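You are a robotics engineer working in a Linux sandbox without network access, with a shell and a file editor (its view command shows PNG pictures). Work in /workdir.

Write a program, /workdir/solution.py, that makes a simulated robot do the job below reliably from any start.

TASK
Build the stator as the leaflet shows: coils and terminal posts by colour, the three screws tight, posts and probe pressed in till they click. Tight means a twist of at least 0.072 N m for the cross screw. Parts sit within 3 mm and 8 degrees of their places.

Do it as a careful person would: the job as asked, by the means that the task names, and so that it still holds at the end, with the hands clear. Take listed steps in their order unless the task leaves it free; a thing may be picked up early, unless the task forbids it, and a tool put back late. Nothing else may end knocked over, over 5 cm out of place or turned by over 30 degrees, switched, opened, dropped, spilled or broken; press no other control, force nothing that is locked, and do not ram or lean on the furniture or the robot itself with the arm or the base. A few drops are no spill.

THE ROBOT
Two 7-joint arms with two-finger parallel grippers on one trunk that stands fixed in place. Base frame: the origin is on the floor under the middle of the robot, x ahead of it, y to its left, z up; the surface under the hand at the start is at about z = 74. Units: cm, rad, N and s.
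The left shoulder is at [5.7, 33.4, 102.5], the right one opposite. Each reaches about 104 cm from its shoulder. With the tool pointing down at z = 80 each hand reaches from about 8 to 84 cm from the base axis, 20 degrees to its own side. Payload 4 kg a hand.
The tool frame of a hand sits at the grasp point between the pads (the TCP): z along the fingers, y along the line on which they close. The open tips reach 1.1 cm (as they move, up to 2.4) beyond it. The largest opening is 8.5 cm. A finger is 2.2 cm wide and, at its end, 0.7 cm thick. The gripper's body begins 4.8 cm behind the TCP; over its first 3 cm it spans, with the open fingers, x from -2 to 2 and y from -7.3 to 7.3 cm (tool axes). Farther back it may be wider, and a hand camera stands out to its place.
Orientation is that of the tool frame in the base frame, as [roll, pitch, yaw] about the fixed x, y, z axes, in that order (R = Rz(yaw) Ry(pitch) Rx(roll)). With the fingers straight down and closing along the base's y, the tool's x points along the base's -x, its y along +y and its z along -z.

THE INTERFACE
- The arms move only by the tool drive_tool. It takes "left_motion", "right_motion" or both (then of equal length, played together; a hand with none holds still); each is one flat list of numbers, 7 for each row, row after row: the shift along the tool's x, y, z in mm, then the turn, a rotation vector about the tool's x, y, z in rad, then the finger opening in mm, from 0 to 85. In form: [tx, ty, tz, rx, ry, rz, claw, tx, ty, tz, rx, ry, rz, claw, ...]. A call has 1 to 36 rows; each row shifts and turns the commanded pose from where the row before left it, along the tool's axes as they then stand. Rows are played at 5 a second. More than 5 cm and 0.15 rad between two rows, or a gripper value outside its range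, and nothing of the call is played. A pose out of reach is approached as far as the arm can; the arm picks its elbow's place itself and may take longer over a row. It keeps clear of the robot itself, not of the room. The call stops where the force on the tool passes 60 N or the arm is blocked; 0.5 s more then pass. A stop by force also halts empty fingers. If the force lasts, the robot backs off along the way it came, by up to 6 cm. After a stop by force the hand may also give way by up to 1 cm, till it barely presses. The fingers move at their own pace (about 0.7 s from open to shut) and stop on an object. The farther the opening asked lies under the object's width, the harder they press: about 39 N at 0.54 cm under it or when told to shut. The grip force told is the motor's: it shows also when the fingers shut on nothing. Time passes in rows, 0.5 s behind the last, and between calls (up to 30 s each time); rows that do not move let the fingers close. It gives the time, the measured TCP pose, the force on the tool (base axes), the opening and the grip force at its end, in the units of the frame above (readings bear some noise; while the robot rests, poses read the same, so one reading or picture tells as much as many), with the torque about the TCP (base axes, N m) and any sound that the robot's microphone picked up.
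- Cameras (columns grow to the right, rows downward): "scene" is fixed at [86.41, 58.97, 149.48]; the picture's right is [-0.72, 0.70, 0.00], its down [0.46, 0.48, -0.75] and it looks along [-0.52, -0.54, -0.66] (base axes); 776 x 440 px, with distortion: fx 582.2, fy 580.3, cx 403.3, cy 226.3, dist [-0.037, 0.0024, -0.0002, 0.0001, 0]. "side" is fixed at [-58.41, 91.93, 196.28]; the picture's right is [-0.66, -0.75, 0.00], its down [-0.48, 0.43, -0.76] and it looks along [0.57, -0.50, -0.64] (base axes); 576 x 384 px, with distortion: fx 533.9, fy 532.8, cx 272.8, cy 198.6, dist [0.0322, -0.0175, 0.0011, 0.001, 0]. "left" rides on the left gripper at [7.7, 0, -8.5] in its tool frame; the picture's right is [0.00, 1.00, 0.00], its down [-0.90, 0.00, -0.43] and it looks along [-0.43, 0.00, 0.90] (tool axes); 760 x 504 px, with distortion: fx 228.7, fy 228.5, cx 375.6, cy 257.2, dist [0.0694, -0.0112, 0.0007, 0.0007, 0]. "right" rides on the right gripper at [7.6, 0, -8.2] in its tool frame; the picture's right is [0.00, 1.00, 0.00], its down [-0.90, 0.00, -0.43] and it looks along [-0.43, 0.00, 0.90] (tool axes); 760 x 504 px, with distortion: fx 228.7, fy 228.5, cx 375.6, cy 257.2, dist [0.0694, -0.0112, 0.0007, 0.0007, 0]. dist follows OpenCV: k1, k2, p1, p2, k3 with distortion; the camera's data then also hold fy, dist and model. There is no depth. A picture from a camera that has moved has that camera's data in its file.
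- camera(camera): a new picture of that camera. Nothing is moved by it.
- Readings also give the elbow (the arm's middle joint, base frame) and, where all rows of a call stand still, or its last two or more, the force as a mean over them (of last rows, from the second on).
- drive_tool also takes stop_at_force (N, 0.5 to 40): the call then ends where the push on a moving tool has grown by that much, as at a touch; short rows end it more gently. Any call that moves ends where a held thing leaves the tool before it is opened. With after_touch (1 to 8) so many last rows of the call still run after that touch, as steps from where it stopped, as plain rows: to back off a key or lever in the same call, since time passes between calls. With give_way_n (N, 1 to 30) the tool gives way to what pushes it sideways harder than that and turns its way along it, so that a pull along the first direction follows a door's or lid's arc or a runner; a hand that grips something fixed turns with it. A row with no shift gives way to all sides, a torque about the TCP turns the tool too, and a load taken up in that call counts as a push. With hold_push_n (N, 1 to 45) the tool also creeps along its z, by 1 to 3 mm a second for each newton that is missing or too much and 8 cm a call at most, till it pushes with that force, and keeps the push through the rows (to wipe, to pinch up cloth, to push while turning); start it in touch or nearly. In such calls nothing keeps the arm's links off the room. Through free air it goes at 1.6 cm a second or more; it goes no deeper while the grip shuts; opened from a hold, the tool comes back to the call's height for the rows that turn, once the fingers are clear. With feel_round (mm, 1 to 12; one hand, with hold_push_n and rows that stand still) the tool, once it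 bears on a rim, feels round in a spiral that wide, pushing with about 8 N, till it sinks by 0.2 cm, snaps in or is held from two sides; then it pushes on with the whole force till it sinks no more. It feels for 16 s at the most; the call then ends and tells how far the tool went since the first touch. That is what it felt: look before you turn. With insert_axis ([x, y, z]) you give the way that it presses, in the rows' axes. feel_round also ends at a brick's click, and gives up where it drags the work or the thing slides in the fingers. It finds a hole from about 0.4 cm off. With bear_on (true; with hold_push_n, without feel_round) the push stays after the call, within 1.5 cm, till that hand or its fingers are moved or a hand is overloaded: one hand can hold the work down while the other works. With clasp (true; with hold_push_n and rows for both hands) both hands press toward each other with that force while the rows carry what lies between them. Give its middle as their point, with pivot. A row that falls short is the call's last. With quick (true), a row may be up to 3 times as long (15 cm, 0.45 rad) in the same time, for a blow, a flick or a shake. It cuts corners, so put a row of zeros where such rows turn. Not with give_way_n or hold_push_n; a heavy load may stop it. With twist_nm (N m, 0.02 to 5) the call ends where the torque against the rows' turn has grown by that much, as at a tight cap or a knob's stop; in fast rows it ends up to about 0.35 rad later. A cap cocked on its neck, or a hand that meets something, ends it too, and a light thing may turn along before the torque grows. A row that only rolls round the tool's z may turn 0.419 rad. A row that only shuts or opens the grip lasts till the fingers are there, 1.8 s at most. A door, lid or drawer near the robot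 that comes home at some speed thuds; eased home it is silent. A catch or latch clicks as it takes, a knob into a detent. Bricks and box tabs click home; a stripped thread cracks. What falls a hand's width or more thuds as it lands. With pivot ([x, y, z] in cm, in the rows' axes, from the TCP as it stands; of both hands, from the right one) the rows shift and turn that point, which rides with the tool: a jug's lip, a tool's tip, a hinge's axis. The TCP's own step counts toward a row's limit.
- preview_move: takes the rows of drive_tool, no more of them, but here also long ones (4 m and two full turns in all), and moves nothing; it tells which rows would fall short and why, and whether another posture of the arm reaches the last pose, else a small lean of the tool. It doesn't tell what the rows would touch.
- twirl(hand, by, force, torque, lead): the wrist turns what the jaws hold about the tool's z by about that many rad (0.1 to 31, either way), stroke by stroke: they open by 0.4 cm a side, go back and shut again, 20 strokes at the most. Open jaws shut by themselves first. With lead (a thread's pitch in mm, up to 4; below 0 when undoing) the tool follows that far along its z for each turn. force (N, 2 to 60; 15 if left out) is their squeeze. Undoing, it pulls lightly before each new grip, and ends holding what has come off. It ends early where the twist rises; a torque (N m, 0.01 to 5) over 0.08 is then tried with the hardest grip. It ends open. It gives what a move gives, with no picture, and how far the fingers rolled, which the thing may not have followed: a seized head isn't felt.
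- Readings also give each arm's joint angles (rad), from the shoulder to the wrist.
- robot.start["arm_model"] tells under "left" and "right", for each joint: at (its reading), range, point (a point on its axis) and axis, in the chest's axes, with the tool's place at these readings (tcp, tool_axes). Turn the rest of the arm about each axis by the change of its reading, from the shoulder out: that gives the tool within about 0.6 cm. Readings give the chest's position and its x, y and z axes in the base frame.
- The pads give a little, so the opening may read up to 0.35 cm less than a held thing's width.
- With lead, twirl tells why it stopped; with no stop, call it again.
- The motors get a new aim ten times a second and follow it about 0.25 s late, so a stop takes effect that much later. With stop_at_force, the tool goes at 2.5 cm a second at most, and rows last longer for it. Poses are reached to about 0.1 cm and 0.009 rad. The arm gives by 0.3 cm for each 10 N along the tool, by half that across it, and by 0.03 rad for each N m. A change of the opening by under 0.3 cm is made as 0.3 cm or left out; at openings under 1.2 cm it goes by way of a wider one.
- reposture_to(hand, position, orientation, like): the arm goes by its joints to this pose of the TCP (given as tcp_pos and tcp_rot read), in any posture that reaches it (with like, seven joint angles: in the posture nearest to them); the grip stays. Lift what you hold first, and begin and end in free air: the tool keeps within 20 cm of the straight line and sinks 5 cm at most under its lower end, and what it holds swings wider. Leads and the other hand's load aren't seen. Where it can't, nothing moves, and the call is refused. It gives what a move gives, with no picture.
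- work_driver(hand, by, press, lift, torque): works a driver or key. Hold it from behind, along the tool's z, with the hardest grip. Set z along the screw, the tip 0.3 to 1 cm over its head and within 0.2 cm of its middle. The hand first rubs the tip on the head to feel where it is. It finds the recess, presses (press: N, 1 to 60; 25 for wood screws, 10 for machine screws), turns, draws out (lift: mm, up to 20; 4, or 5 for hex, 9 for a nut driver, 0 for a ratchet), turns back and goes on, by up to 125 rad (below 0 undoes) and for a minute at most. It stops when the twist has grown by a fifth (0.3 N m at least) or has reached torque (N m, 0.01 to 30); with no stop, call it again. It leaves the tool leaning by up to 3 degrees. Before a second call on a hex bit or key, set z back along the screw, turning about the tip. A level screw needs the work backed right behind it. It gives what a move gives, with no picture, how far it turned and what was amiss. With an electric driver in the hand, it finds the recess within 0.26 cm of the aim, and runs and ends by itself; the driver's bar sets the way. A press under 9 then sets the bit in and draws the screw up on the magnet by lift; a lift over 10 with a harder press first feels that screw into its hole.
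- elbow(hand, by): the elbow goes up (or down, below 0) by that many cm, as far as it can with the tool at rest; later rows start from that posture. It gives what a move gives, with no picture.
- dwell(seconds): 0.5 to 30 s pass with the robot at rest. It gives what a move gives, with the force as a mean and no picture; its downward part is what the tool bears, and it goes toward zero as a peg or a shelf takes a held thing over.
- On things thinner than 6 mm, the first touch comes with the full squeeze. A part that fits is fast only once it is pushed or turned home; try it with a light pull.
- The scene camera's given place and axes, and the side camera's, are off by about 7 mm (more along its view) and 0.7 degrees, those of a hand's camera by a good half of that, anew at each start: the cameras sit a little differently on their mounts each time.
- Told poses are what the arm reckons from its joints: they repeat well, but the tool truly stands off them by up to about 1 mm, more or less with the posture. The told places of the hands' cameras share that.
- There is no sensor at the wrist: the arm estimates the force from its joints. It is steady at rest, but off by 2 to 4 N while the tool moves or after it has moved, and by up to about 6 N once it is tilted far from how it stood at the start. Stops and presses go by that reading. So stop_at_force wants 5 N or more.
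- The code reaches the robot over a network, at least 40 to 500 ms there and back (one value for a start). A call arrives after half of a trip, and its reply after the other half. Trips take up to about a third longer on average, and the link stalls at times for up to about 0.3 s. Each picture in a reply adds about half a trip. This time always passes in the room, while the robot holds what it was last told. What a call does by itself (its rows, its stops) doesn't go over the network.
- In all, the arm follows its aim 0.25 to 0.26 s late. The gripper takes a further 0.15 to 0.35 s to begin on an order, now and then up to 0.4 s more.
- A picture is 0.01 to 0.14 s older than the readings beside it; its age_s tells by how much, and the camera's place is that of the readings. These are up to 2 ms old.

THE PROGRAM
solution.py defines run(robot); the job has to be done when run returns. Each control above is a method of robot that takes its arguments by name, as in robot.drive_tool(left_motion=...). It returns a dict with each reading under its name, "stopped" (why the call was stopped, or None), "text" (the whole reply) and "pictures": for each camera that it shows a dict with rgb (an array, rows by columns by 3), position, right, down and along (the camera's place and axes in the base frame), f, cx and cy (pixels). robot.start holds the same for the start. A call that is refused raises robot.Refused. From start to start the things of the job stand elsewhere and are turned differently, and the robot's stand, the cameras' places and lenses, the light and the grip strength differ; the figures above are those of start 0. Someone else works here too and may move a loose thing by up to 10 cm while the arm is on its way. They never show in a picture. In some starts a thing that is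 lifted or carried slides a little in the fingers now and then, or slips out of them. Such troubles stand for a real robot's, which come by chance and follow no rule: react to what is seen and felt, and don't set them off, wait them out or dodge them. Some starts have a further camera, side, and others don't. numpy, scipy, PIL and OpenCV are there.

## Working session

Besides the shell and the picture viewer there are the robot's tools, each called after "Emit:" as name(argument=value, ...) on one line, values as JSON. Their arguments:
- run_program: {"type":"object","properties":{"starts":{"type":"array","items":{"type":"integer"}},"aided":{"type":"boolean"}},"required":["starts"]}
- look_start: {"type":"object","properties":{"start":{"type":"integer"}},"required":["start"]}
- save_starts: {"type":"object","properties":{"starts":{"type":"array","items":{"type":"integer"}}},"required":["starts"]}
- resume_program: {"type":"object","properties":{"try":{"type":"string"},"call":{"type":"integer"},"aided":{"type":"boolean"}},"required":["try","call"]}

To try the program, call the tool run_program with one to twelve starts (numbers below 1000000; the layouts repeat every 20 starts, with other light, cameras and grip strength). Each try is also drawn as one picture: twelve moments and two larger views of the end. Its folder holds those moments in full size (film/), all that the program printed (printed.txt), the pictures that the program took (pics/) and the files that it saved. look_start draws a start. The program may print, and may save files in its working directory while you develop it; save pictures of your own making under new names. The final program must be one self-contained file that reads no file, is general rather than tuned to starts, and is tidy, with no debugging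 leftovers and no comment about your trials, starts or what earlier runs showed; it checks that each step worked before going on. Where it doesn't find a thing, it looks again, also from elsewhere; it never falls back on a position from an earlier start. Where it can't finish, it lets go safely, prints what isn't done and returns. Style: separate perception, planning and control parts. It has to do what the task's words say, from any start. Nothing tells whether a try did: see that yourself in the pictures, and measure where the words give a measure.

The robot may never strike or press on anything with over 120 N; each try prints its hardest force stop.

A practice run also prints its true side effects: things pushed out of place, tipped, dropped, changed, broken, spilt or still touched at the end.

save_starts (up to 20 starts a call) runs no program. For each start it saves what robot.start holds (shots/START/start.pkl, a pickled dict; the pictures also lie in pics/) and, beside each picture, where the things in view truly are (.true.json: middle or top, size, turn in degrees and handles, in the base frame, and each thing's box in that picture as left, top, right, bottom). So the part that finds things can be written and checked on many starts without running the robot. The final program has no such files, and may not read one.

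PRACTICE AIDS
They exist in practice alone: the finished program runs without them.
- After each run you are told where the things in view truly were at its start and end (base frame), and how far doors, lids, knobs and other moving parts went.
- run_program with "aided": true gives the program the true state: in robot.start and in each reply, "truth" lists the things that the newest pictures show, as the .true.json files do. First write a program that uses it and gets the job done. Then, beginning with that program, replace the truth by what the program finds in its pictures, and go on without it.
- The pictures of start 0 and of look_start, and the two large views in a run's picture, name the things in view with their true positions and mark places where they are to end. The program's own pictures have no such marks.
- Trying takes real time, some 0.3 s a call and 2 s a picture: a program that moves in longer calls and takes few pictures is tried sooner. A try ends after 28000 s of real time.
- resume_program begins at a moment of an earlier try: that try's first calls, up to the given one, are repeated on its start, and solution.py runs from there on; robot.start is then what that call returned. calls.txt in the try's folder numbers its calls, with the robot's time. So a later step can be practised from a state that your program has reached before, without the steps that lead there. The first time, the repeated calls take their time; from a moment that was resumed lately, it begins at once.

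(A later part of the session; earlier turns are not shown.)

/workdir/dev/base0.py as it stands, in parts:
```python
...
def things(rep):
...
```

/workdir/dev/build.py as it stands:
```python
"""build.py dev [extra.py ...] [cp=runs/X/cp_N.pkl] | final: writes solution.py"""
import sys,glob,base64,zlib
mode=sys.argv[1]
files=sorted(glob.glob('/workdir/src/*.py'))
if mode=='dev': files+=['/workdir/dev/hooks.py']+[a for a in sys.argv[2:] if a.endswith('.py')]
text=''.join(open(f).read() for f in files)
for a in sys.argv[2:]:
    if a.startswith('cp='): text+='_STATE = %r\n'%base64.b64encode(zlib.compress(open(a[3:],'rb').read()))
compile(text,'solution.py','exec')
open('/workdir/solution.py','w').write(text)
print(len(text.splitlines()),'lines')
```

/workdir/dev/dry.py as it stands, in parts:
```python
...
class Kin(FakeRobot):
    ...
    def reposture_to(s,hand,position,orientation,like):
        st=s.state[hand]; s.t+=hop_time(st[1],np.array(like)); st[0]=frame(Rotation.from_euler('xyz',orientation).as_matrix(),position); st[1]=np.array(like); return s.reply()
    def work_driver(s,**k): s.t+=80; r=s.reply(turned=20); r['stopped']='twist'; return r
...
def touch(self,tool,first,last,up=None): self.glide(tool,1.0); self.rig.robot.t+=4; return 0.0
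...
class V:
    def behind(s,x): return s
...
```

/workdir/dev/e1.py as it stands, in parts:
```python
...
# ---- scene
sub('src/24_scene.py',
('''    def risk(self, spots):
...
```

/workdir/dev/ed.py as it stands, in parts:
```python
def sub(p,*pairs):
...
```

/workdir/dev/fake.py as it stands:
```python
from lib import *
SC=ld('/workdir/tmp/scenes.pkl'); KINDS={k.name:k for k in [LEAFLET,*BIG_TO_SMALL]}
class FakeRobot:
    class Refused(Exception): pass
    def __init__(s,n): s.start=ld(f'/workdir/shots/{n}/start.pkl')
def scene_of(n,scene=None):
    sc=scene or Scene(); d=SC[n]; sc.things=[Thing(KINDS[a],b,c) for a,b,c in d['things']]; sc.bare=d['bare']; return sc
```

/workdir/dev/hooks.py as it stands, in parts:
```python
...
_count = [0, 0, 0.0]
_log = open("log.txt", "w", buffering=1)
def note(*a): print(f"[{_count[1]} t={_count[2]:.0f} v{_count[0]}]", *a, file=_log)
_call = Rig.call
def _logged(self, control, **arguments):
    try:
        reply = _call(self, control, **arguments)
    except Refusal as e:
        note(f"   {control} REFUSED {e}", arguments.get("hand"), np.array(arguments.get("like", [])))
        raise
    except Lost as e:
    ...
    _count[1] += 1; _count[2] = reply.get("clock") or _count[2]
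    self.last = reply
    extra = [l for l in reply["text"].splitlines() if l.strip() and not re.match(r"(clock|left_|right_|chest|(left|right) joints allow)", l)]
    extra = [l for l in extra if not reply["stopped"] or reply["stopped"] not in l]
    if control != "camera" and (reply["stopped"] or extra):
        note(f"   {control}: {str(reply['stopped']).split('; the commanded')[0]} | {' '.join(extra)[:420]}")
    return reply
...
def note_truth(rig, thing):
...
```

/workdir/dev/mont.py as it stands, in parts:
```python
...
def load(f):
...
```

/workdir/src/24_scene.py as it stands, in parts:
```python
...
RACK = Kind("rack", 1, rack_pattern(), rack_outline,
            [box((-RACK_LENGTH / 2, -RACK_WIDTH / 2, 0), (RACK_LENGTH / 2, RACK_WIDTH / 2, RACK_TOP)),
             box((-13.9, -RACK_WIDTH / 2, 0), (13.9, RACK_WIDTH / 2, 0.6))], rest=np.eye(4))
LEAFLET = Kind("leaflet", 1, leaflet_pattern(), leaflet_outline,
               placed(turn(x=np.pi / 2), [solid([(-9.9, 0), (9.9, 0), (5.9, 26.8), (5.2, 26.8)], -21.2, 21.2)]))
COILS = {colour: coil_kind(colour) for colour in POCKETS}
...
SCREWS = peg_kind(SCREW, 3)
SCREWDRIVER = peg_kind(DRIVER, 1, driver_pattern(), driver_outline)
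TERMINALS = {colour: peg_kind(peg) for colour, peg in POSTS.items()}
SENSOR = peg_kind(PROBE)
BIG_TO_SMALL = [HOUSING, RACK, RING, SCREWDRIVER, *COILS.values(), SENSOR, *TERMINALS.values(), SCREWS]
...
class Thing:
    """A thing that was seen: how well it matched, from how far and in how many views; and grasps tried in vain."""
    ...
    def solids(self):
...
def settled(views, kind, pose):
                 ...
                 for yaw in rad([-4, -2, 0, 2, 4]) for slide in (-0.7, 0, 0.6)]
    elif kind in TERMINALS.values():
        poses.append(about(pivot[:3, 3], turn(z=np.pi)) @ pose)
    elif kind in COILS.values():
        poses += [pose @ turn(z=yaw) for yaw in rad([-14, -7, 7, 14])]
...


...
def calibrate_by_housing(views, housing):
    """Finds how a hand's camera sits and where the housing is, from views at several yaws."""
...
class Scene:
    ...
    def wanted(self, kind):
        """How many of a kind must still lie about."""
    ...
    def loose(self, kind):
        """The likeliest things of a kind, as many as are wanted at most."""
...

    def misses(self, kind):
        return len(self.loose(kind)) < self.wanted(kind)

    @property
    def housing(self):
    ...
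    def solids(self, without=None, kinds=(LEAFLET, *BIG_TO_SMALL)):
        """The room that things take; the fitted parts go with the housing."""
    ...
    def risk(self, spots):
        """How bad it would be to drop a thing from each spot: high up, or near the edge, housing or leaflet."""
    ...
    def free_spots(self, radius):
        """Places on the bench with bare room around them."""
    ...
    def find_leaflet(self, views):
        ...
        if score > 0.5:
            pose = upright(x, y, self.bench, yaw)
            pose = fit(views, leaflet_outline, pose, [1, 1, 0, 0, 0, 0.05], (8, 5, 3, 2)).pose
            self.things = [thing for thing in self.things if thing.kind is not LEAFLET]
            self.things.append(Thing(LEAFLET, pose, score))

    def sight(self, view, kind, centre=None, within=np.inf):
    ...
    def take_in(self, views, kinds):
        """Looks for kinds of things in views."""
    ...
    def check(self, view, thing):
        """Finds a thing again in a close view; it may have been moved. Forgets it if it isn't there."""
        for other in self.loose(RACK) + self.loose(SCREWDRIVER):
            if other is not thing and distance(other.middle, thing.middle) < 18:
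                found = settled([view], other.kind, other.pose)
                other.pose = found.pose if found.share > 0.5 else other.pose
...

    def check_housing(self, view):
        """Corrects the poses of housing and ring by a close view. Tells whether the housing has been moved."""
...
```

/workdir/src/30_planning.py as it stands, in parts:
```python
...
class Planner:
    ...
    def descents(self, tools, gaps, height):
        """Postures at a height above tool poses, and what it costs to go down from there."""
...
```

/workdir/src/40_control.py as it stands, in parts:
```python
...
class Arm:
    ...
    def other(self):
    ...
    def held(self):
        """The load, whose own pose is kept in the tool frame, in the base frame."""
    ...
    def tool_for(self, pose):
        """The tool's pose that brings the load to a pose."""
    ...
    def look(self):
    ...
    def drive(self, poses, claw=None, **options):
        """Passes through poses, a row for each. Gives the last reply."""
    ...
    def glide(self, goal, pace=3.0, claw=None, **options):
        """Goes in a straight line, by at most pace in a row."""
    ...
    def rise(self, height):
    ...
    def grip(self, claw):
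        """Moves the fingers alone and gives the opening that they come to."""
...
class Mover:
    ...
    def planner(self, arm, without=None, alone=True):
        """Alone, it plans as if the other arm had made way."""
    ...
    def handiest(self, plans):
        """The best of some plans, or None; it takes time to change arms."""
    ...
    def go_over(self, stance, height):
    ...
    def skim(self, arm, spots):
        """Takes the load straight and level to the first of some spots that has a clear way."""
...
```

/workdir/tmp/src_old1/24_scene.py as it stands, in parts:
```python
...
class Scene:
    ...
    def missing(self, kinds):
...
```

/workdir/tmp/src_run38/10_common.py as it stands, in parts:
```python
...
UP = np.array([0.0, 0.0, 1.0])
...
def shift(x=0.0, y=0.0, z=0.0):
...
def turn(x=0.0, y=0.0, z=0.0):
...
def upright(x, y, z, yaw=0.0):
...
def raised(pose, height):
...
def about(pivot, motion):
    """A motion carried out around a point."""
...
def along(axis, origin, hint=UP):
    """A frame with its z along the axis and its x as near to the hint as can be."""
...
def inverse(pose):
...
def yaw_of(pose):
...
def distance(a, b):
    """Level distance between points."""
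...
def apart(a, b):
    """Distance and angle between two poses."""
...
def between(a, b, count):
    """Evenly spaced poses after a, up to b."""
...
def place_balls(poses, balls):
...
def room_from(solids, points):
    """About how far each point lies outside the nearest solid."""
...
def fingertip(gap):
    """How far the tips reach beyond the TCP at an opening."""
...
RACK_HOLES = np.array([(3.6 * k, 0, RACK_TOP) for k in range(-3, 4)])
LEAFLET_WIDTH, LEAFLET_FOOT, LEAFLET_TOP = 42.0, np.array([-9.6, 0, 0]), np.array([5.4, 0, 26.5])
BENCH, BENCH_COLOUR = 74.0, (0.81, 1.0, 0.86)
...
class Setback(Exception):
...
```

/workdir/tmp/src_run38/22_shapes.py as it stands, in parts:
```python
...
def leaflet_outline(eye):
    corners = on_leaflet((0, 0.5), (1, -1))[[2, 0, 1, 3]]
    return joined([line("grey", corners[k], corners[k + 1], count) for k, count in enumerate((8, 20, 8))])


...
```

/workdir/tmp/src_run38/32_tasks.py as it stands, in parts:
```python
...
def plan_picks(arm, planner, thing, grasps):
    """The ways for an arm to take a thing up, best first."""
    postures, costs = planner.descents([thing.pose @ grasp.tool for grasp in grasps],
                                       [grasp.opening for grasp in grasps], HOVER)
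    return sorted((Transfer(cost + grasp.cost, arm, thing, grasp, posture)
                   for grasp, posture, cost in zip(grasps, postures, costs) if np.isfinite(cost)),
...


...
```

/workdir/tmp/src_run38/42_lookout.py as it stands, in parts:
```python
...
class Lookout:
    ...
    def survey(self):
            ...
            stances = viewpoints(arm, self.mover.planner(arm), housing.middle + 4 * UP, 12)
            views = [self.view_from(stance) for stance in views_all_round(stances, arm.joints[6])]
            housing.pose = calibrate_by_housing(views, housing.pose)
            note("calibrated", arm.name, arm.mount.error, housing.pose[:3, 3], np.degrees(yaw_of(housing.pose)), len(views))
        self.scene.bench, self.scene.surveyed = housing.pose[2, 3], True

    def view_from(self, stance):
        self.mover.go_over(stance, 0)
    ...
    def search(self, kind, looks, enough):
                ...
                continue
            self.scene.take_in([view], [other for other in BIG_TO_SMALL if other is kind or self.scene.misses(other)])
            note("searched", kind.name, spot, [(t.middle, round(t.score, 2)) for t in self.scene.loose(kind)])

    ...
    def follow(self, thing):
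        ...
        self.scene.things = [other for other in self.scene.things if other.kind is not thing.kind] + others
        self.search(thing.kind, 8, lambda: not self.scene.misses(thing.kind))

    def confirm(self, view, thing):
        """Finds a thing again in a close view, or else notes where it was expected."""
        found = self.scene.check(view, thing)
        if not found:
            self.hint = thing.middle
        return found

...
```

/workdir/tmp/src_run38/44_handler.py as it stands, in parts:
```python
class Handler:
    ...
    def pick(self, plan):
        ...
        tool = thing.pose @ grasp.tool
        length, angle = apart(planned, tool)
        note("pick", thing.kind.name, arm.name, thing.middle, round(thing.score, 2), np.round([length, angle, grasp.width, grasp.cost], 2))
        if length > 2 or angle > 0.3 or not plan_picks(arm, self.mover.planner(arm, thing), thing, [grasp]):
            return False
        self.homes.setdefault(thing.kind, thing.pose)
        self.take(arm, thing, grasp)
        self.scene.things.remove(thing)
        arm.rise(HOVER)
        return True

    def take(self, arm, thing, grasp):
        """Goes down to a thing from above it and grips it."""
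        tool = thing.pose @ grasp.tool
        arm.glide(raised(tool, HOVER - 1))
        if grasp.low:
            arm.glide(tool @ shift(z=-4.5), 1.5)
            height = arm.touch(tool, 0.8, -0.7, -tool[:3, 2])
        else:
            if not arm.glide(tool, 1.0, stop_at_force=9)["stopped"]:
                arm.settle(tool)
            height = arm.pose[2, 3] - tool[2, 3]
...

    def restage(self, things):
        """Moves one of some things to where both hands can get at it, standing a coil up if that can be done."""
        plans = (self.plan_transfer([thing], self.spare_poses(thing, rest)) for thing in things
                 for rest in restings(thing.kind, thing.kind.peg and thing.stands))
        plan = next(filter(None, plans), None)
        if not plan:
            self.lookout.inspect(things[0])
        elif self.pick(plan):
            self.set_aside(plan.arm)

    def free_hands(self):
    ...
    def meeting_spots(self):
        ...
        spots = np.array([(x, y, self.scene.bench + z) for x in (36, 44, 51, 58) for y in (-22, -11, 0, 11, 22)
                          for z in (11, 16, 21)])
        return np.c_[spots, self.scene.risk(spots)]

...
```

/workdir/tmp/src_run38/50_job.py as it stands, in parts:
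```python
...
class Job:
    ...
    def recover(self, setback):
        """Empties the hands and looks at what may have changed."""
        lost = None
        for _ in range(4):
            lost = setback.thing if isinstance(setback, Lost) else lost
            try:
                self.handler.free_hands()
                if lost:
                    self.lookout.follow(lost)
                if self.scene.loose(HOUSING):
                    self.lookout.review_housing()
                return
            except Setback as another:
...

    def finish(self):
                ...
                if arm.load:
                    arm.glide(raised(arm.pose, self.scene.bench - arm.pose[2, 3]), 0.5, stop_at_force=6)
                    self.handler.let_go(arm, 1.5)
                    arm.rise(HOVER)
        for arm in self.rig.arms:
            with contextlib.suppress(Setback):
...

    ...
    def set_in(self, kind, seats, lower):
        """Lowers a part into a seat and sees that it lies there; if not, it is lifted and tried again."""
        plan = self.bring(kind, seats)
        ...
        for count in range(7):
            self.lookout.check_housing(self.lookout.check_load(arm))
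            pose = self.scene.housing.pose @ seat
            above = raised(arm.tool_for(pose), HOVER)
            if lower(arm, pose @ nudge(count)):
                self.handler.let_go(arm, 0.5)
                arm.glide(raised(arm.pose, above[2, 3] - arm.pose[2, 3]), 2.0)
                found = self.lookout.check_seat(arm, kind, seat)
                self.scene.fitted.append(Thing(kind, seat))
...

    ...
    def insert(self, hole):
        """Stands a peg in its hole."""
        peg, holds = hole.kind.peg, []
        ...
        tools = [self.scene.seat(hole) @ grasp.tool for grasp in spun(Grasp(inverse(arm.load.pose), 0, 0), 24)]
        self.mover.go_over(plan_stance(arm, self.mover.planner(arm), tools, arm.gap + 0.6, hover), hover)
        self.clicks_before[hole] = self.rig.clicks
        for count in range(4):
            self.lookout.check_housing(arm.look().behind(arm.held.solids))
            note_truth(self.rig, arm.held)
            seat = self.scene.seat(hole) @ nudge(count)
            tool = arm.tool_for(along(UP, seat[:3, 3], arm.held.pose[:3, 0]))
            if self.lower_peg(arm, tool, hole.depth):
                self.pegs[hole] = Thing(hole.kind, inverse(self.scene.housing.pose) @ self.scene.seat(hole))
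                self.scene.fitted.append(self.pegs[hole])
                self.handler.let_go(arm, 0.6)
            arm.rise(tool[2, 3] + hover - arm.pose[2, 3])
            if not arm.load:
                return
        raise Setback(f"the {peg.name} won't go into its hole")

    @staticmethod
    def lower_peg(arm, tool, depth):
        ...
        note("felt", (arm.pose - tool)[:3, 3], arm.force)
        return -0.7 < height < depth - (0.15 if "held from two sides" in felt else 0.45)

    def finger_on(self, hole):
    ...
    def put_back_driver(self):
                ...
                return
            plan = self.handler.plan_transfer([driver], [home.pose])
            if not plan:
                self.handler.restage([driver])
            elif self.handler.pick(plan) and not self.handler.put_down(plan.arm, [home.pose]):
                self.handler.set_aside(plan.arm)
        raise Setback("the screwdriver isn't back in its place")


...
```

```bash
cd /workdir && cat > dev/e2.py <<'E'
from ed import sub
sub('src/10_common.py',('np.array([-9.6, 0, 0])','np.array([-9.4, 0, 0])'))
sub('src/22_shapes.py',('''line("grey", corners[k], corners[k + 1], count) for k, count in enumerate((8, 20, 8))''','''line("pale", corners[k], corners[k + 1], count) for k, count in enumerate((8, 30, 8))'''))
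sub('src/24_scene.py',
('[(-9.9, 0), (9.9, 0), (5.9, 26.8), (5.2, 26.8)], -21.2, 21.2)','[(-9.7, 0), (9.9, 0), (5.9, 26.8), (5.3, 26.8)], -21.1, 21.1)'),
('''            pose = upright(x, y, self.bench, yaw)
            pose = fit(views, leaflet_outline, pose, [1, 1, 0, 0, 0, 0.05], (8, 5, 3, 2)).pose
            self.things = [thing for thing in self.things if thing.kind is not LEAFLET]
            self.things.append(Thing(LEAFLET, pose, score))
''','''            pose = fit(views, leaflet_outline, upright(x, y, self.bench, yaw), [1, 1, 0, 0, 0, 0.05], (8, 5, 3, 2)).pose
            self.things = [thing for thing in self.things if thing.kind is not LEAFLET]
            self.things.append(Thing(LEAFLET, pose, score))
'''),
('''        for other in self.loose(RACK) + self.loose(SCREWDRIVER):
            if other is not thing and distance(other.middle, thing.middle) < 18:
''','''        for other in self.loose(RACK) + self.loose(SCREWDRIVER) + self.loose(LEAFLET):
            if other is not thing and room_from(other.solids, thing.middle) < 6:
'''),
('''    elif kind in TERMINALS.values():
        poses.append(about(pivot[:3, 3], turn(z=np.pi)) @ pose)
''','''    elif kind is LEAFLET:
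        spreads = [0.4, 0.4, 0, 0, 0, 0.01]
    elif kind in TERMINALS.values():
        poses.append(about(pivot[:3, 3], turn(z=np.pi)) @ pose)
'''))
sub('src/32_tasks.py',
('''    """The ways for an arm to take a thing up, best first."""
    postures, costs = planner.descents([thing.pose @ grasp.tool for grasp in grasps],
                                       [grasp.opening for grasp in grasps], HOVER)
    return''','''    """The ways for an arm to take a thing up, best first. Those like a vain one come late; after four, none is left."""
    tools = [thing.pose @ grasp.tool for grasp in grasps if len(thing.tried) < 4]
    postures, costs = planner.descents(tools, [grasp.opening for grasp in grasps], HOVER)
    costs += [sum(1.0 * all(np.less(apart(tool, vain), (1.5, 0.4))) for vain in thing.tried[1:]) for tool in tools]
    return'''))
sub('src/42_lookout.py',
('''        self.scene.bench, self.scene.surveyed = housing.pose[2, 3], True
''','''        self.scene.bench, self.scene.surveyed = housing.pose[2, 3], True
        self.scene.find_leaflet(views)
'''),
('''            views = [self.view_from(stance) for stance in views_all_round(stances, arm.joints[6])]
            housing.pose = calibrate_by_housing(views, housing.pose)
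            note("calibrated", arm.name, arm.mount.error, housing.pose[:3, 3], np.degrees(yaw_of(housing.pose)), len(views))
''','''            close = [self.view_from(stance) for stance in views_all_round(stances, arm.joints[6])]
            housing.pose = calibrate_by_housing(close, housing.pose)
            note("calibrated", arm.name, arm.mount.error, housing.pose[:3, 3], np.degrees(yaw_of(housing.pose)), len(close))
'''),
('''        """Finds a thing again in a close view, or else notes where it was expected."""
        found = self.scene.check(view, thing)
        if not found:
''','''        """Finds a thing again in a close view, or else notes where it was expected. Missing things may be there too."""
        found = self.scene.check(view, thing)
        self.scene.take_in([view], self.scene.missing())
        if not found:
'''),
('''            self.scene.take_in([view], [other for other in BIG_TO_SMALL if other is kind or self.scene.misses(other)])
''','''            self.scene.take_in([view], [kind, *self.scene.missing()])
'''),
('lambda: not self.scene.misses(thing.kind))','lambda: thing.kind not in self.scene.missing())'))
sub('src/24_scene.py',
('''    def misses(self, kind):
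        return len(self.loose(kind)) < self.wanted(kind)
''','''    def missing(self):
        return [kind for kind in BIG_TO_SMALL if len(self.loose(kind)) < self.wanted(kind)]
'''))
sub('src/44_handler.py',
('''        length, angle = apart(planned, tool)
        note("pick", thing.kind.name, arm.name, thing.middle, round(thing.score, 2), np.round([length, angle, grasp.width, grasp.cost], 2))
        if length > 2 or angle > 0.3 or not plan_picks(arm, self.mover.planner(arm, thing), thing, [grasp]):
            return False
        self.homes.setdefault(thing.kind, thing.pose)
        self.take(arm, thing, grasp)
        self.scene.things.remove(thing)
        arm.rise(HOVER)
        return True
''','''        length, angle = apart(planned, tool)
        note("pick", thing.kind.name, arm.name, thing.middle, round(thing.score, 2), np.round([length, angle, grasp.width, grasp.cost], 2), len(thing.tried))
        as_planned = length < 2 and angle < 0.3 and plan_picks(arm, self.mover.planner(arm, thing), thing, [grasp])
        thing.tried += (tool,)
        if not as_planned:
            return False
        self.homes.setdefault(thing.kind, thing.pose)
        self.take(arm, thing, grasp)
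        self.scene.things.remove(thing)
        self.lift(arm)
        return True

    def lift(self, arm):
        """Lifts the load. From a risky place it is first taken, low down, to a safer one."""
        arm.rise(2)
        spots = arm.held.middle + np.concatenate([[0 * UP]] + [circle(radius, 12, 0) for radius in (5, 10, 15)])
        risks = self.scene.risk(spots + (HOVER - 2) * UP) + 0.03 * distance(spots, spots[0])
        self.mover.skim(arm, [spots[k] for k in np.argsort(risks)[:8] if risks[k] < risks[0] - 0.3])
        arm.rise(HOVER - 2)
'''),
('''    def restage(self, things):
        """Moves one of some things to where both hands can get at it, standing a coil up if that can be done."""
        plans = (self.plan_transfer([thing], self.spare_poses(thing, rest)) for thing in things
                 for rest in restings(thing.kind, thing.kind.peg and thing.stands))
        plan = next(filter(None, plans), None)
        if not plan:
            self.lookout.inspect(things[0])
        elif self.pick(plan):
            self.set_aside(plan.arm)
''','''    def shed(self, arm):
        """Lowers the load as it is held, if possible over free bench, and lets go. Gives the thing."""
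        spots = self.scene.free_spots(5)
        with contextlib.suppress(Refusal):
            self.mover.skim(arm, spots[np.argsort(distance(spots, arm.held.middle))[:60:5]])
        arm.glide(raised(arm.pose, self.scene.bench - arm.pose[2, 3]), 0.5, stop_at_force=6)
        thing = arm.held
        self.let_go(arm, 1.5)
        arm.rise(HOVER)
        return thing

    def move(self, thing, poses):
        """Tries to move a thing to one of some poses on the bench. Tells whether a way for that is known."""
        plan = self.plan_transfer([thing], poses)
        if plan and self.pick(plan) and not self.put_down(plan.arm, [poses[plan.goal]]):
            self.set_aside(plan.arm)
        return plan is not None

    def restage(self, things):
        """Moves one of some things to where both hands can get at it, standing a coil up if that can be done."""
        def moved(thing):
            rests = restings(thing.kind, thing.kind.peg and thing.stands)
            return any(self.move(thing, self.spare_poses(thing, rest)) for rest in rests)

        if not any(moved(thing) for thing in things):
            thing = things[self.lookout.inspections % len(things)]
            if self.lookout.inspect(thing) and not moved(thing):
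                thing.tried = ()
                if not (thing.kind.peg and thing.stands):
                    self.drag(thing)

    def drag(self, thing):
        """Draws a thing that can't be gripped where it lies into the open, with shut fingertips on top of it."""
        balls = place_balls(thing.pose, thing.kind.balls)[0]
        tops = balls[:, :3] + balls[:, 3:] * UP
        top, others = tops[tops[:, 2] > tops[:, 2].max() - 0.1].mean(0), self.scene.solids(thing)
        ways = circle(5.0, 16, 0)
        room = sum(np.minimum(room_from(others, balls[:, :3] + part * ways[:, None]).min(1), 5) for part in (0.4, 1))
        way = ways[np.argmax(room - self.scene.risk(top + ways) - 0.05 * np.linalg.norm(top + ways, axis=1))]
        stance = self.mover.handiest(plan_poke(arm, self.mover.planner(arm, thing), top + aside, fingertip(0) * UP, 0, 4)
                                     for arm in self.rig.arms for aside in (0 * way, 0.1 * way))
        self.mover.go_over(stance, 4)
        arm = stance.arm
        arm.grip(0)
        height = arm.touch(stance.tool, 1.5, self.scene.bench - top[2])
        arm.drive(between(arm.pose, shift(*way) @ arm.pose, 14), hold_push_n=5)
        note("dragged", thing.kind.name, thing.middle, round(height, 2), way, arm.pose[:3, 3] - stance.tool[:3, 3], arm.force)
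        arm.rise(HOVER)
        self.lookout.inspect(thing)
'''))
sub('src/50_job.py',
('''        lost = None
        for _ in range(4):
            lost = setback.thing if isinstance(setback, Lost) else lost
            try:
                self.handler.free_hands()
                if lost:
''','''        lost = None
        for count in range(5):
            lost = setback.thing if isinstance(setback, Lost) else lost
            try:
                for arm in self.rig.arms:
                    if arm.load and count > 1:
                        lost = self.handler.shed(arm)
                self.handler.free_hands()
                if lost:
'''),
('''                    arm.glide(raised(arm.pose, self.scene.bench - arm.pose[2, 3]), 0.5, stop_at_force=6)
                    self.handler.let_go(arm, 1.5)
                    arm.rise(HOVER)
''','''                    self.handler.shed(arm)
'''),
('''            self.lookout.check_housing(self.lookout.check_load(arm))
            pose = self.scene.housing.pose @ seat
            above = raised(arm.tool_for(pose), HOVER)
            if lower(arm, pose @ nudge(count)):
                self.handler.let_go(arm, 0.5)
                arm.glide(raised(arm.pose, above[2, 3] - arm.pose[2, 3]), 2.0)
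                found''','''            above = raised(arm.tool_for(self.scene.housing.pose @ seat), HOVER)
            with contextlib.suppress(Lost):
                self.lookout.check_housing(self.lookout.check_load(arm))
                if lower(arm, self.scene.housing.pose @ seat @ nudge(count)):
                    self.handler.let_go(arm, 0.5)
            if not arm.load:
                arm.rise(above[2, 3] - arm.pose[2, 3])
                found'''),
('''        """Lowers a part into a seat and sees that it lies there; if not, it is lifted and tried again."""''',
 '''        """Lowers a part into a seat and sees that it lies there, even if it fell; else it is lifted and tried again."""'''),
('''        self.mover.go_over(plan_stance(arm, self.mover.planner(arm), tools, arm.gap + 0.6, hover), hover)
        self.clicks_before[hole] = self.rig.clicks
        for count in range(4):
            self.lookout.check_housing(arm.look().behind(arm.held.solids))
            note_truth(self.rig, arm.held)
            seat = self.scene.seat(hole) @ nudge(count)
            tool = arm.tool_for(along(UP, seat[:3, 3], arm.held.pose[:3, 0]))
            if self.lower_peg(arm, tool, hole.depth):
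                self.pegs[hole] = Thing(hole.kind, inverse(self.scene.housing.pose) @ self.scene.seat(hole))
                self.scene.fitted.append(self.pegs[hole])
                self.handler.let_go(arm, 0.6)
            arm.rise(tool[2, 3] + hover - arm.pose[2, 3])
            if not arm.load:
                return
        raise Setback(f"the {peg.name} won't go into its hole")
''','''        stance = plan_stance(arm, self.mover.planner(arm), tools, arm.gap + 0.6, hover)
        self.clicks_before[hole] = self.rig.clicks
        try:
            self.mover.go_over(stance, hover)
            self.find_hole(arm, hole, hover)
            self.handler.let_go(arm, 0.6)
        except Lost as lost:
            if distance(lost.thing.middle, self.scene.seat(hole)[:3, 3]) > 4:
                raise
        self.pegs[hole] = Thing(hole.kind, inverse(self.scene.housing.pose) @ self.scene.seat(hole))
        self.scene.fitted.append(self.pegs[hole])
        arm.rise(max(stance.tool[2, 3] + hover - arm.pose[2, 3], 0))

    def find_hole(self, arm, hole, hover):
        for count in range(4):
            self.lookout.check_housing(arm.look().behind(arm.held.solids))
            note_truth(self.rig, arm.held)
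            seat = self.scene.seat(hole) @ nudge(count)
            tool = arm.tool_for(along(UP, seat[:3, 3], arm.held.pose[:3, 0]))
            if self.lower_peg(arm, tool, hole.depth):
                return
            arm.rise(tool[2, 3] + hover - arm.pose[2, 3])
        raise Setback(f"the {hole.kind.name} won't go into its hole")
'''),
('''        """Stands a peg in its hole."""''','''        """Stands a peg in its hole. One that slips away right above may have fallen in."""'''),
('''        return -0.7 < height < depth - (0.15 if "held from two sides" in felt else 0.45)
''','''        return (-0.7 < height < depth - (0.15 if "held from two sides" in felt else 0.45)
                and distance(arm.pose[:3, 3], tool[:3, 3]) < 0.55)
'''),
('''            plan = self.handler.plan_transfer([driver], [home.pose])
            if not plan:
                self.handler.restage([driver])
            elif self.handler.pick(plan) and not self.handler.put_down(plan.arm, [home.pose]):
                self.handler.set_aside(plan.arm)
''','''            if not self.handler.move(driver, [home.pose]):
                self.handler.restage([driver])
'''))
sub('src/44_handler.py',('for z in (11, 16, 21)]','for z in (9, 13.5, 16.5, 21)]'))
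sub('dev/hooks.py',('''    except Refusal as e:
        note(f"   {control} REFUSED {e}", arguments.get("hand"), np.array(arguments.get("like", [])))
''','''    except Refusal as e:
        note(f"   {control} REFUSED {str(e)[:24]}", arguments.get("hand"), np.array(arguments.get("like", [])), *[a.joints for a in self.arms])
'''),
('''    try:
        reply = _call(self, control, **arguments)
''','''    _before = _count[2], np.abs(getattr(self, arguments["hand"]).joints - arguments["like"]).max() if control == "reposture_to" else 0
    try:
        reply = _call(self, control, **arguments)
'''),
('''    self.last = reply
''','''    self.last = reply
    if control == "reposture_to":
        a = getattr(self, arguments["hand"])
        print(_count[1], round(_count[2] - _before[0], 1), round(_before[1], 2), round(np.abs(a.joints - arguments["like"]).max(), 2), a.load and a.load.kind.name, a.pose[:3, 3], file=_hops)
'''),
('''_log = open("log.txt", "w", buffering=1)
''','''_log = open("log.txt", "w", buffering=1)
_hops = open("hops.txt", "w", buffering=1)
'''))
E
cd dev && PYTHONPATH=. python e2.py && grep -n "misses" ../src/*.py; grep -h "felt \[" ../runs/03[5678]_*/log.txt | sed -E 's/^\[[^]]*\] +felt//' | cut -c1-22 | tr '\n' ' '; cat exp/e15.py; sed -i 's/s.t+=hop_time(st\[1\],np.array(like));/s.t+=1.1+2.8*np.abs(st[1]-like).max();/' dry.py
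```

```text
 [-0.2  -0.01 -0.12] [  [-0.03 -0.   -0.02] [  [-0.15  0.16  0.14] [  [ 0.08 -0.01  1.14] [  [-0.37 -0.33 -0.07] [  [-0.17  0.14 -0.05] [  [-0.1  -0.05  0.22] [  [-0.07 -0.04  0.13] [  [ 0.3  -0.48  0.43] [  [-0.24  0.06 -0.06] [  [-0.25  0.16 -0.13] [  [-0.42  0.24  0.24] [  [0.09 0.11 0.01] [ 1.  [ 0.29  0.43 -0.12] [  [-0.1  -0.23  0.14] [  [ 0.03  0.1  -0.17] [  [-0.18  0.32  0.01] [  [-0.08 -0.42  0.14] [  [-0.05  0.27  0.01] [  [-0.06  0.18 -0.02] [  [-0.29  0.21  0.11] [  [-0.26  0.02  0.21] [  [0.06 0.1  0.04] [-1.  [-0.23 -0.13 -0.32] [  [0.15 0.03 0.57] [-4.  [-0.11  0.32  0.17] [  [-0.04  0.08  0.29] [  [0.08 0.28 0.03] [-0.  [0.   0.11 0.29] [-0.  [-0.15  0.11  0.29] [  [-0.    0.03  0.84] [  [-0.01 -0.16  0.74] [  [-0.1   0.26 -0.36] [  [-0.01  0.14 -0.01] [  [-0.04  0.1   0.15] [  [0.08 0.08 0.08] [ 1.  [-0.06  0.07  1.43] [  [ 0.11 -0.09 -0.1 ] [  [ 0.18 -0.05  0.12] [  [ 0.02 -0.09  0.39] [  [-0.02  0.07 -0.05] [  [ 0.13  0.16 -0.09] [  [0.07 0.09 0.14] [-0.  [0.14 0.15 0.16] [0.5  [0.04 0.09 0.1 ] [-0.  [ 0.05 -0.02  0.95] [  [-0.1  -0.04  0.1 ] [  [ 0.15 -0.03  0.33] [  [ 0.06 -0.1   0.99] [  [ 0.17 -0.05  1.61] [  [-0.59  0.07  0.29] [ 

def run(robot):
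    job = Job(robot); sc, h, lk, mv = job.scene, job.handler, job.lookout, job.mover
    rng = np.random.default_rng(int(abs(robot.start["left_tcp_pos"][0] * 100)))
    steps = job.steps()
    job.attempt(*steps.pop(0))
    for colour in rng.permutation(list(COILS))[:2]:
        try:
            thing = sc.loose(COILS[colour])[0]
            plan = mv.handiest([p for arm in job.rig.arms for p in plan_picks(arm, mv.planner(arm, thing), thing, COIL_GRASPS)])
            if not plan or not (h.pick(plan) or h.pick(plan)): continue
            arm = plan.arm
            spots = sc.free_spots(6); spots = spots[distance(spots, arm.kinematics.shoulder) < 65]
            spot = spots[np.argsort(sc.risk(spots) + rng.random(len(spots)) * .5)[0]]
            st = plan_stance(arm, mv.planner(arm), [arm.tool_for(upright(*spot, y) @ restings(thing.kind, False)[0]) for y in np.arange(6)], 4, 9)
            mv.go_over(st, rng.uniform(5, 8))
            arm.load = None
            d = polar(rng.uniform(.5, 1.5), rng.uniform(0, 6.3))
            arm.drive([shift(*d * k) @ arm.pose for k in (1, 2, 3, 4)], 5.0)
            note("TEST DROP", colour)
            lk.follow(Thing(thing.kind, shift(*spot)))
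        except Setback as e:
            note("SETBACK", e)
    while steps and job.attempt(*steps[0]):
        steps.pop(0)
        checkpoint(job, steps)
    job.finish()
    print("Not done: " + ", ".join(name for name, _ in steps) if steps else "The stator is built.")
```

```bash
cd /workdir/dev && export OMP_NUM_THREADS=1 && (python dry.py 0 1 2 3 4 5 6 7 8 9 > ../tmp/d1.txt 2>&1 & python dry.py 10 11 12 13 14 15 16 17 18 19 > ../tmp/d2.txt 2>&1; wait); cut -c1-330 ../tmp/d1.txt ../tmp/d2.txt
```

```text
Still running in the background as job /tmp/bash_jobs.1000/cdb14ec716cf (pid 3072).
```

```bash
cd /workdir; cut -c1-330 tmp/d1.txt tmp/d2.txt
```

```text
0 sim 1253 cpu 73 ok redCL redCL lowCL lowCL lueCL lueCL ringL crewL crewR crewR DRVL (down) DRVL <0> <0> <0> ('SHORT', 'right', array([ 44.,  22., 102.])) ('SHORT', 'right', array([ 44.,  22., 103.])) (down) luePL (down) luePL redPR lowPR robeR DRVL (down)
1 sim 1237 cpu 77 ok redCL redCL lowCL lowCL lueCL lueCL ringL crewR crewR crewR DRVR <0> <0> <0> (down) luePR redPR lowPR (down) lowPR robeR
2 sim 1244 cpu 77 ok redCL redCL lowCL lowCL lueCL lueCL ringL crewR crewL crewR DRVR <0> <0> <0> (down) luePR redPR lowPR robeR
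3 sim 1322 cpu 72 ok redCR redCL lowCL lowCL lueCL lueCL ringL crewR crewR crewR DRVR <0> <0> <0> (down) luePR (down) luePR redPR lowPR (down) lowPR robeR
4 sim 1267 cpu 67 ok redCL redCL lowCL lowCL lueCL lueCR ringR crewR crewR crewL DRVL <0> <0> <0> (down) luePR redPR lowPR robeR
5 sim 1330 cpu 71 ok redCL redCL lowCL lowCL lueCL lueCL ringL crewR crewL crewR (down) crewR DRVR <0> <0> <0> (down) luePR redPR (down) redPR lowPR robeR
6 sim 1292 cpu 68 ok redCL redCL lowCL lowCL lueCL lueCL ringL crewR crewR (down) crewR crewR DRVR <6> <6> <0> (down) luePR redPR lowPR robeR
7 sim 1239 cpu 77 ok redCL redCL lowCL lowCL lueCL lueCL ringL crewR crewL crewL DRVR <0> <0> <0> (down) luePR redPR (down) redPR lowPR robeR
8 sim 1286 cpu 76 ok redCR redCL lowCL lowCL lueCR lueCL ringL crewR crewL crewR DRVL ('SHORT', 'left', array([ 42., -30.,  83.])) ('SHORT', 'left', array([ 42., -30.,  85.])) <0> <0> <0> (down) luePR redPR lowPR robeR
9 sim 1300 cpu 74 ok redCL redCL lowCL lowCL lueCL lueCL ringL crewR crewR crewR (down) crewR DRVL <0> <0> <0> (down) luePR (down) luePR redPR lowPR robeR
10 sim 1255 cpu 76 ok redCL redCL lowCL lowCL lueCL lueCR ringR crewR crewR crewL DRVR <0> <0> <0> (down) luePR redPR lowPR robeR
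11 sim 1247 cpu 78 ok redCL redCL lowCL lowCL lueCL lueCR ringR crewR crewR crewR DRVR <0> <0> <0> (down) luePR redPR lowPR robeR
12 sim 1220 cpu 75 ok redCL redCL lowCL lowCL lueCL lueCL ringL crewR crewR crewR DRVR <0> <0> <0> (down) luePR redPR lowPR robeR
13 sim 1236 cpu 68 ok ('SHORT', 'left', array([ 42.,  34., 108.])) ('SHORT', 'left', array([ 42.,  34., 108.])) redCL redCL lowCL lowCL lueCL lueCR lueCR ('SHORT', 'right', array([24., 34., 87.])) ('SHORT', 'right', array([24., 34., 87.])) ('SHORT', 'right', array([24., 34., 87.])) ('SHORT', 'right', array([24., 34., 87.])) ('SH
14 sim 1336 cpu 76 ok redCL redCL lowCL lowCL lueCL lueCL ringL crewL crewL crewR DRVL (down) DRVL <0> <0> <0> (down) luePR (down) luePR redPR lowPR robeR DRVR (down)
15 sim 1279 cpu 68 ok redCR redCL lowCL lowCL lueCL lueCL ringL crewL crewR crewR DRVL <0> <0> <0> (down) luePR redPR lowPR robeR
16 sim 1426 cpu 77 ok redCL redCR lowCR lowCL (down) lowCR ('SHORT', 'right', array([56., 11., 86.])) ('SHORT', 'right', array([56., 11., 88.])) lueCR ('SHORT', 'right', array([52., 22., 86.])) ('SHORT', 'right', array([52., 22., 88.])) lueCL ringL crewL crewR crewR DRVR (down) DRVL <6> <8> <0> (down) luePR redPR lowPR robeR DRV
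17 sim 1262 cpu 75 ok redCL redCL lowCL lowCL lueCL lueCL ringL crewR crewR crewR DRVR <0> <0> <0> (down) luePR redPR lowPR robeR
18 sim 1340 cpu 82 ok redCR redCL lowCL lowCL lueCL lueCL ringL ('SHORT', 'left', array([ 45., -28.,  82.])) ('SHORT', 'left', array([ 45., -28.,  83.])) ('SHORT', 'left', array([ 45., -28.,  85.])) crewR crewR crewR DRVR (down) DRVL <0> <0> <0> (down) luePR redPR lowPR robeR DRVR (down)
19 sim 1293 cpu 78 ok redCR redCL lowCL lowCL lueCL lueCL ringL crewR crewR crewL DRVR <2> <0> <0> (down) luePR redPR lowPR (down) lowPR robeR
```

```bash
cd /workdir; grep "^13 " tmp/d2.txt | sed -E "s/\('SHORT'[^)]*\)\)/S/g"; cat > dev/exp/e17.py <<'E'

def run(robot):
    job = Job(robot); sc, h, lk, mv = job.scene, job.handler, job.lookout, job.mover
    job.attempt(*job.steps()[0])
    for kind in (SCREWS, SCREWS, SCREWS, TERMINALS["red"], TERMINALS["blue"], SENSOR, COILS["red"], COILS["red"], SCREWDRIVER):
        try:
            things = [t for t in sc.loose(kind) if not (kind.peg and t.stands)]
            if not things: continue
            thing = things[lk.inspections % len(things)]
            if not lk.inspect(thing): continue
            before, axis = thing.middle, thing.pose[:3, 2]
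            h.drag(thing)
            note("RESULT", kind.name, "axis", axis, "moved", thing.middle - before, thing in sc.things, thing.stands)
        except Setback as e:
            note("SETBACK", e)
    job.finish()
E
python dev/build.py dev dev/exp/e17.py
```

```text
13 sim 1236 cpu 68 ok S S redCL redCL lowCL lowCL lueCL lueCR lueCR S S S S S S S S S S S S S ('SHORT',
2877 lines
```

Emit:
run_program(starts=[4,3,10], aided=true)

```text
start 4: the program ran to its end; ended at 422 s after 141 calls; force stops 0; side effects: none; picture: runs/039_start4/film.png
truly, at the start (base frame, cm): stator housing middle [34.0, 9.2, 77.3], turned 179.0 degrees; red stator coil middle [38.6, 28.3, 77.1], turned 100.0 degrees; yellow stator coil middle [52.5, 20.2, 77.1], turned 53.0 degrees; blue stator coil middle [34.3, 35.7, 77.1], turned 140.0 degrees; red stator coil middle [49.4, 34.7, 77.1], turned -53.0 degrees; yellow stator coil middle [50.7, 12.4, 77.1], turned -73.0 degrees; blue stator coil middle [27.9, 23.2, 77.1], turned 156.0 degrees; connection ring middle [31.3, -20.8, 74.9], turned 10.0 degrees; cross screw middle [45.9, 0.3, 74.3], turned 18.0 degrees; cross screw middle [48.8, 1.4, 74.3], turned -111.0 degrees; cross screw middle [53.1, -23.3, 74.3], turned -134.0 degrees; red terminal post middle [59.8, -24.3, 74.7], turned -73.0 degrees; yellow terminal post middle [41.5, -22.1, 74.7], turned -96.0 degrees; blue terminal post middle [59.2, -19.2, 74.7], turned -87.0 degrees; temperature probe middle [61.2, -34.0, 74.7], turned -58.0 degrees; leaflet middle [72.7, 8.6, 87.3], turned -96.0 degrees
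truly, at the end (base frame, cm): stator housing middle [34.0, 9.2, 77.3], turned 179.0 degrees; red stator coil middle [38.6, 28.3, 77.1], turned 100.0 degrees; yellow stator coil middle [52.5, 20.2, 77.1], turned 53.0 degrees; blue stator coil middle [34.3, 35.7, 77.1], turned 140.0 degrees; red stator coil middle [49.5, 34.2, 77.1], turned -34.0 degrees; yellow stator coil middle [50.7, 12.4, 77.1], turned -73.0 degrees; blue stator coil middle [27.9, 23.2, 77.1], turned 156.0 degrees; connection ring middle [31.3, -20.8, 74.9], turned 10.0 degrees; cross screw middle [45.9, 0.3, 74.3], turned 18.0 degrees; cross screw middle [50.3, 1.1, 75.0], turned -46.0 degrees; cross screw middle [54.0, -23.7, 75.0], turned -71.0 degrees; red terminal post middle [59.2, -24.5, 74.7], turned -160.0 degrees; yellow terminal post middle [41.5, -22.1, 74.7], turned -96.0 degrees; blue terminal post middle [59.5, -19.1, 74.7], turned 1.0 degrees; temperature probe middle [61.4, -34.3, 74.7], turned -59.0 degrees; cross screwdriver middle [31.9, -36.6, 75.2], turned -28.0 degrees

start 3: the program ran to its end; ended at 433 s after 141 calls; force stops 0; side effects: none; picture: runs/039_start3/film.png
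truly, at the start (base frame, cm): stator housing middle [42.0, -9.0, 77.3], turned -144.0 degrees; red stator coil middle [37.7, 6.1, 77.1], turned -89.0 degrees; yellow stator coil middle [51.1, 12.2, 77.1], turned 91.0 degrees; blue stator coil middle [39.3, 29.0, 77.1], turned 16.0 degrees; red stator coil middle [53.0, 37.6, 77.1], turned -47.0 degrees; yellow stator coil middle [61.9, -0.8, 77.1], turned 97.0 degrees; blue stator coil middle [39.4, 14.3, 77.1], turned -110.0 degrees; connection ring middle [39.8, -28.0, 74.9], turned 166.0 degrees; cross screw middle [61.6, -9.0, 74.3], turned 47.0 degrees; cross screw middle [66.2, -25.2, 74.3], turned 9.0 degrees; cross screw middle [70.3, -25.1, 74.4], turned -124.0 degrees; red terminal post middle [78.3, -25.3, 74.7], turned -142.0 degrees; yellow terminal post middle [60.6, -46.1, 74.7], turned -52.0 degrees; blue terminal post middle [71.1, -19.9, 74.7], turned -54.0 degrees; temperature probe middle [52.5, -56.9, 74.7], turned -120.0 degrees; cross screwdriver middle [43.1, -42.0, 75.5], turned 5.0 degrees
truly, at the end (base frame, cm): stator housing middle [42.0, -9.0, 77.3], turned -144.0 degrees; red stator coil middle [40.0, 7.1, 75.4], turned -69.0 degrees; yellow stator coil middle [51.1, 12.2, 77.1], turned 91.0 degrees; blue stator coil middle [39.3, 29.0, 77.1], turned 16.0 degrees; red stator coil middle [50.8, 37.1, 75.4], turned -21.0 degrees; yellow stator coil middle [61.9, -0.8, 77.1], turned 97.0 degrees; blue stator coil middle [39.4, 14.3, 77.1], turned -110.0 degrees; connection ring middle [39.8, -28.0, 74.9], turned 166.0 degrees; cross screw middle [66.4, -23.9, 74.3], turned 142.0 degrees; cross screw middle [70.3, -25.1, 74.4], turned -124.0 degrees; red terminal post middle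 [78.8, -25.7, 74.7], turned -62.0 degrees; yellow terminal post middle [60.6, -46.1, 74.7], turned -52.0 degrees; blue terminal post middle [71.6, -19.5, 74.7], turned 27.0 degrees; temperature probe middle [51.7, -56.5, 74.7], turned 149.0 degrees; cross screwdriver middle [43.1, -42.0, 75.5], turned 9.0 degrees

start 10: the program ran to its end; ended at 396 s after 140 calls; force stops 0; side effects: none; picture: runs/039_start10/film.png
truly, at the start (base frame, cm): stator housing middle [58.9, 3.5, 77.3], turned 177.0 degrees; red stator coil middle [40.7, 4.4, 77.1], turned -141.0 degrees; yellow stator coil middle [38.2, 13.5, 77.1], turned 158.0 degrees; blue stator coil middle [31.1, 31.4, 77.1], turned -121.0 degrees; red stator coil middle [56.2, 36.0, 77.1], turned -146.0 degrees; yellow stator coil middle [43.8, 11.8, 77.1], turned -166.0 degrees; blue stator coil middle [38.8, 23.1, 77.1], turned 133.0 degrees; connection ring middle [41.6, -8.4, 74.9], turned -102.0 degrees; cross screw middle [56.0, -9.2, 74.4], turned 133.0 degrees; cross screw middle [45.6, -18.5, 74.3], turned -129.0 degrees; cross screw middle [61.4, -10.0, 74.3], turned -46.0 degrees; red terminal post middle [68.7, -25.6, 74.7], turned -89.0 degrees; yellow terminal post middle [72.0, -31.7, 74.7], turned -145.0 degrees; blue terminal post middle [51.7, -29.9, 74.7], turned -1.0 degrees; temperature probe middle [66.9, -45.8, 74.7], turned 48.0 degrees; cross screwdriver middle [45.1, -36.8, 75.5], turned -14.0 degrees
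truly, at the end (base frame, cm): stator housing middle [58.9, 3.5, 77.3], turned 177.0 degrees; red stator coil middle [38.9, 2.9, 75.4], turned -32.0 degrees; yellow stator coil middle [38.2, 13.5, 77.1], turned 158.0 degrees; blue stator coil middle [31.1, 31.4, 77.1], turned -121.0 degrees; red stator coil middle [53.8, 34.2, 75.4], turned 123.0 degrees; yellow stator coil middle [43.8, 11.8, 77.1], turned -166.0 degrees; blue stator coil middle [38.8, 23.1, 77.1], turned 133.0 degrees; connection ring middle [41.6, -8.4, 74.9], turned -102.0 degrees; cross screw middle [43.7, -21.7, 74.3], turned -41.0 degrees; cross screw middle [61.4, -10.0, 74.3], turned -46.0 degrees; red terminal post middle [69.5, -25.8, 74.7], turned -7.0 degrees; yellow terminal post middle [72.0, -31.7, 74.7], turned -145.0 degrees; blue terminal post middle [50.5, -29.8, 74.7], turned 90.0 degrees; temperature probe middle [66.8, -45.4, 74.7], turned 138.0 degrees; cross screwdriver middle [45.2, -36.9, 75.5], turned -12.0 degrees
```

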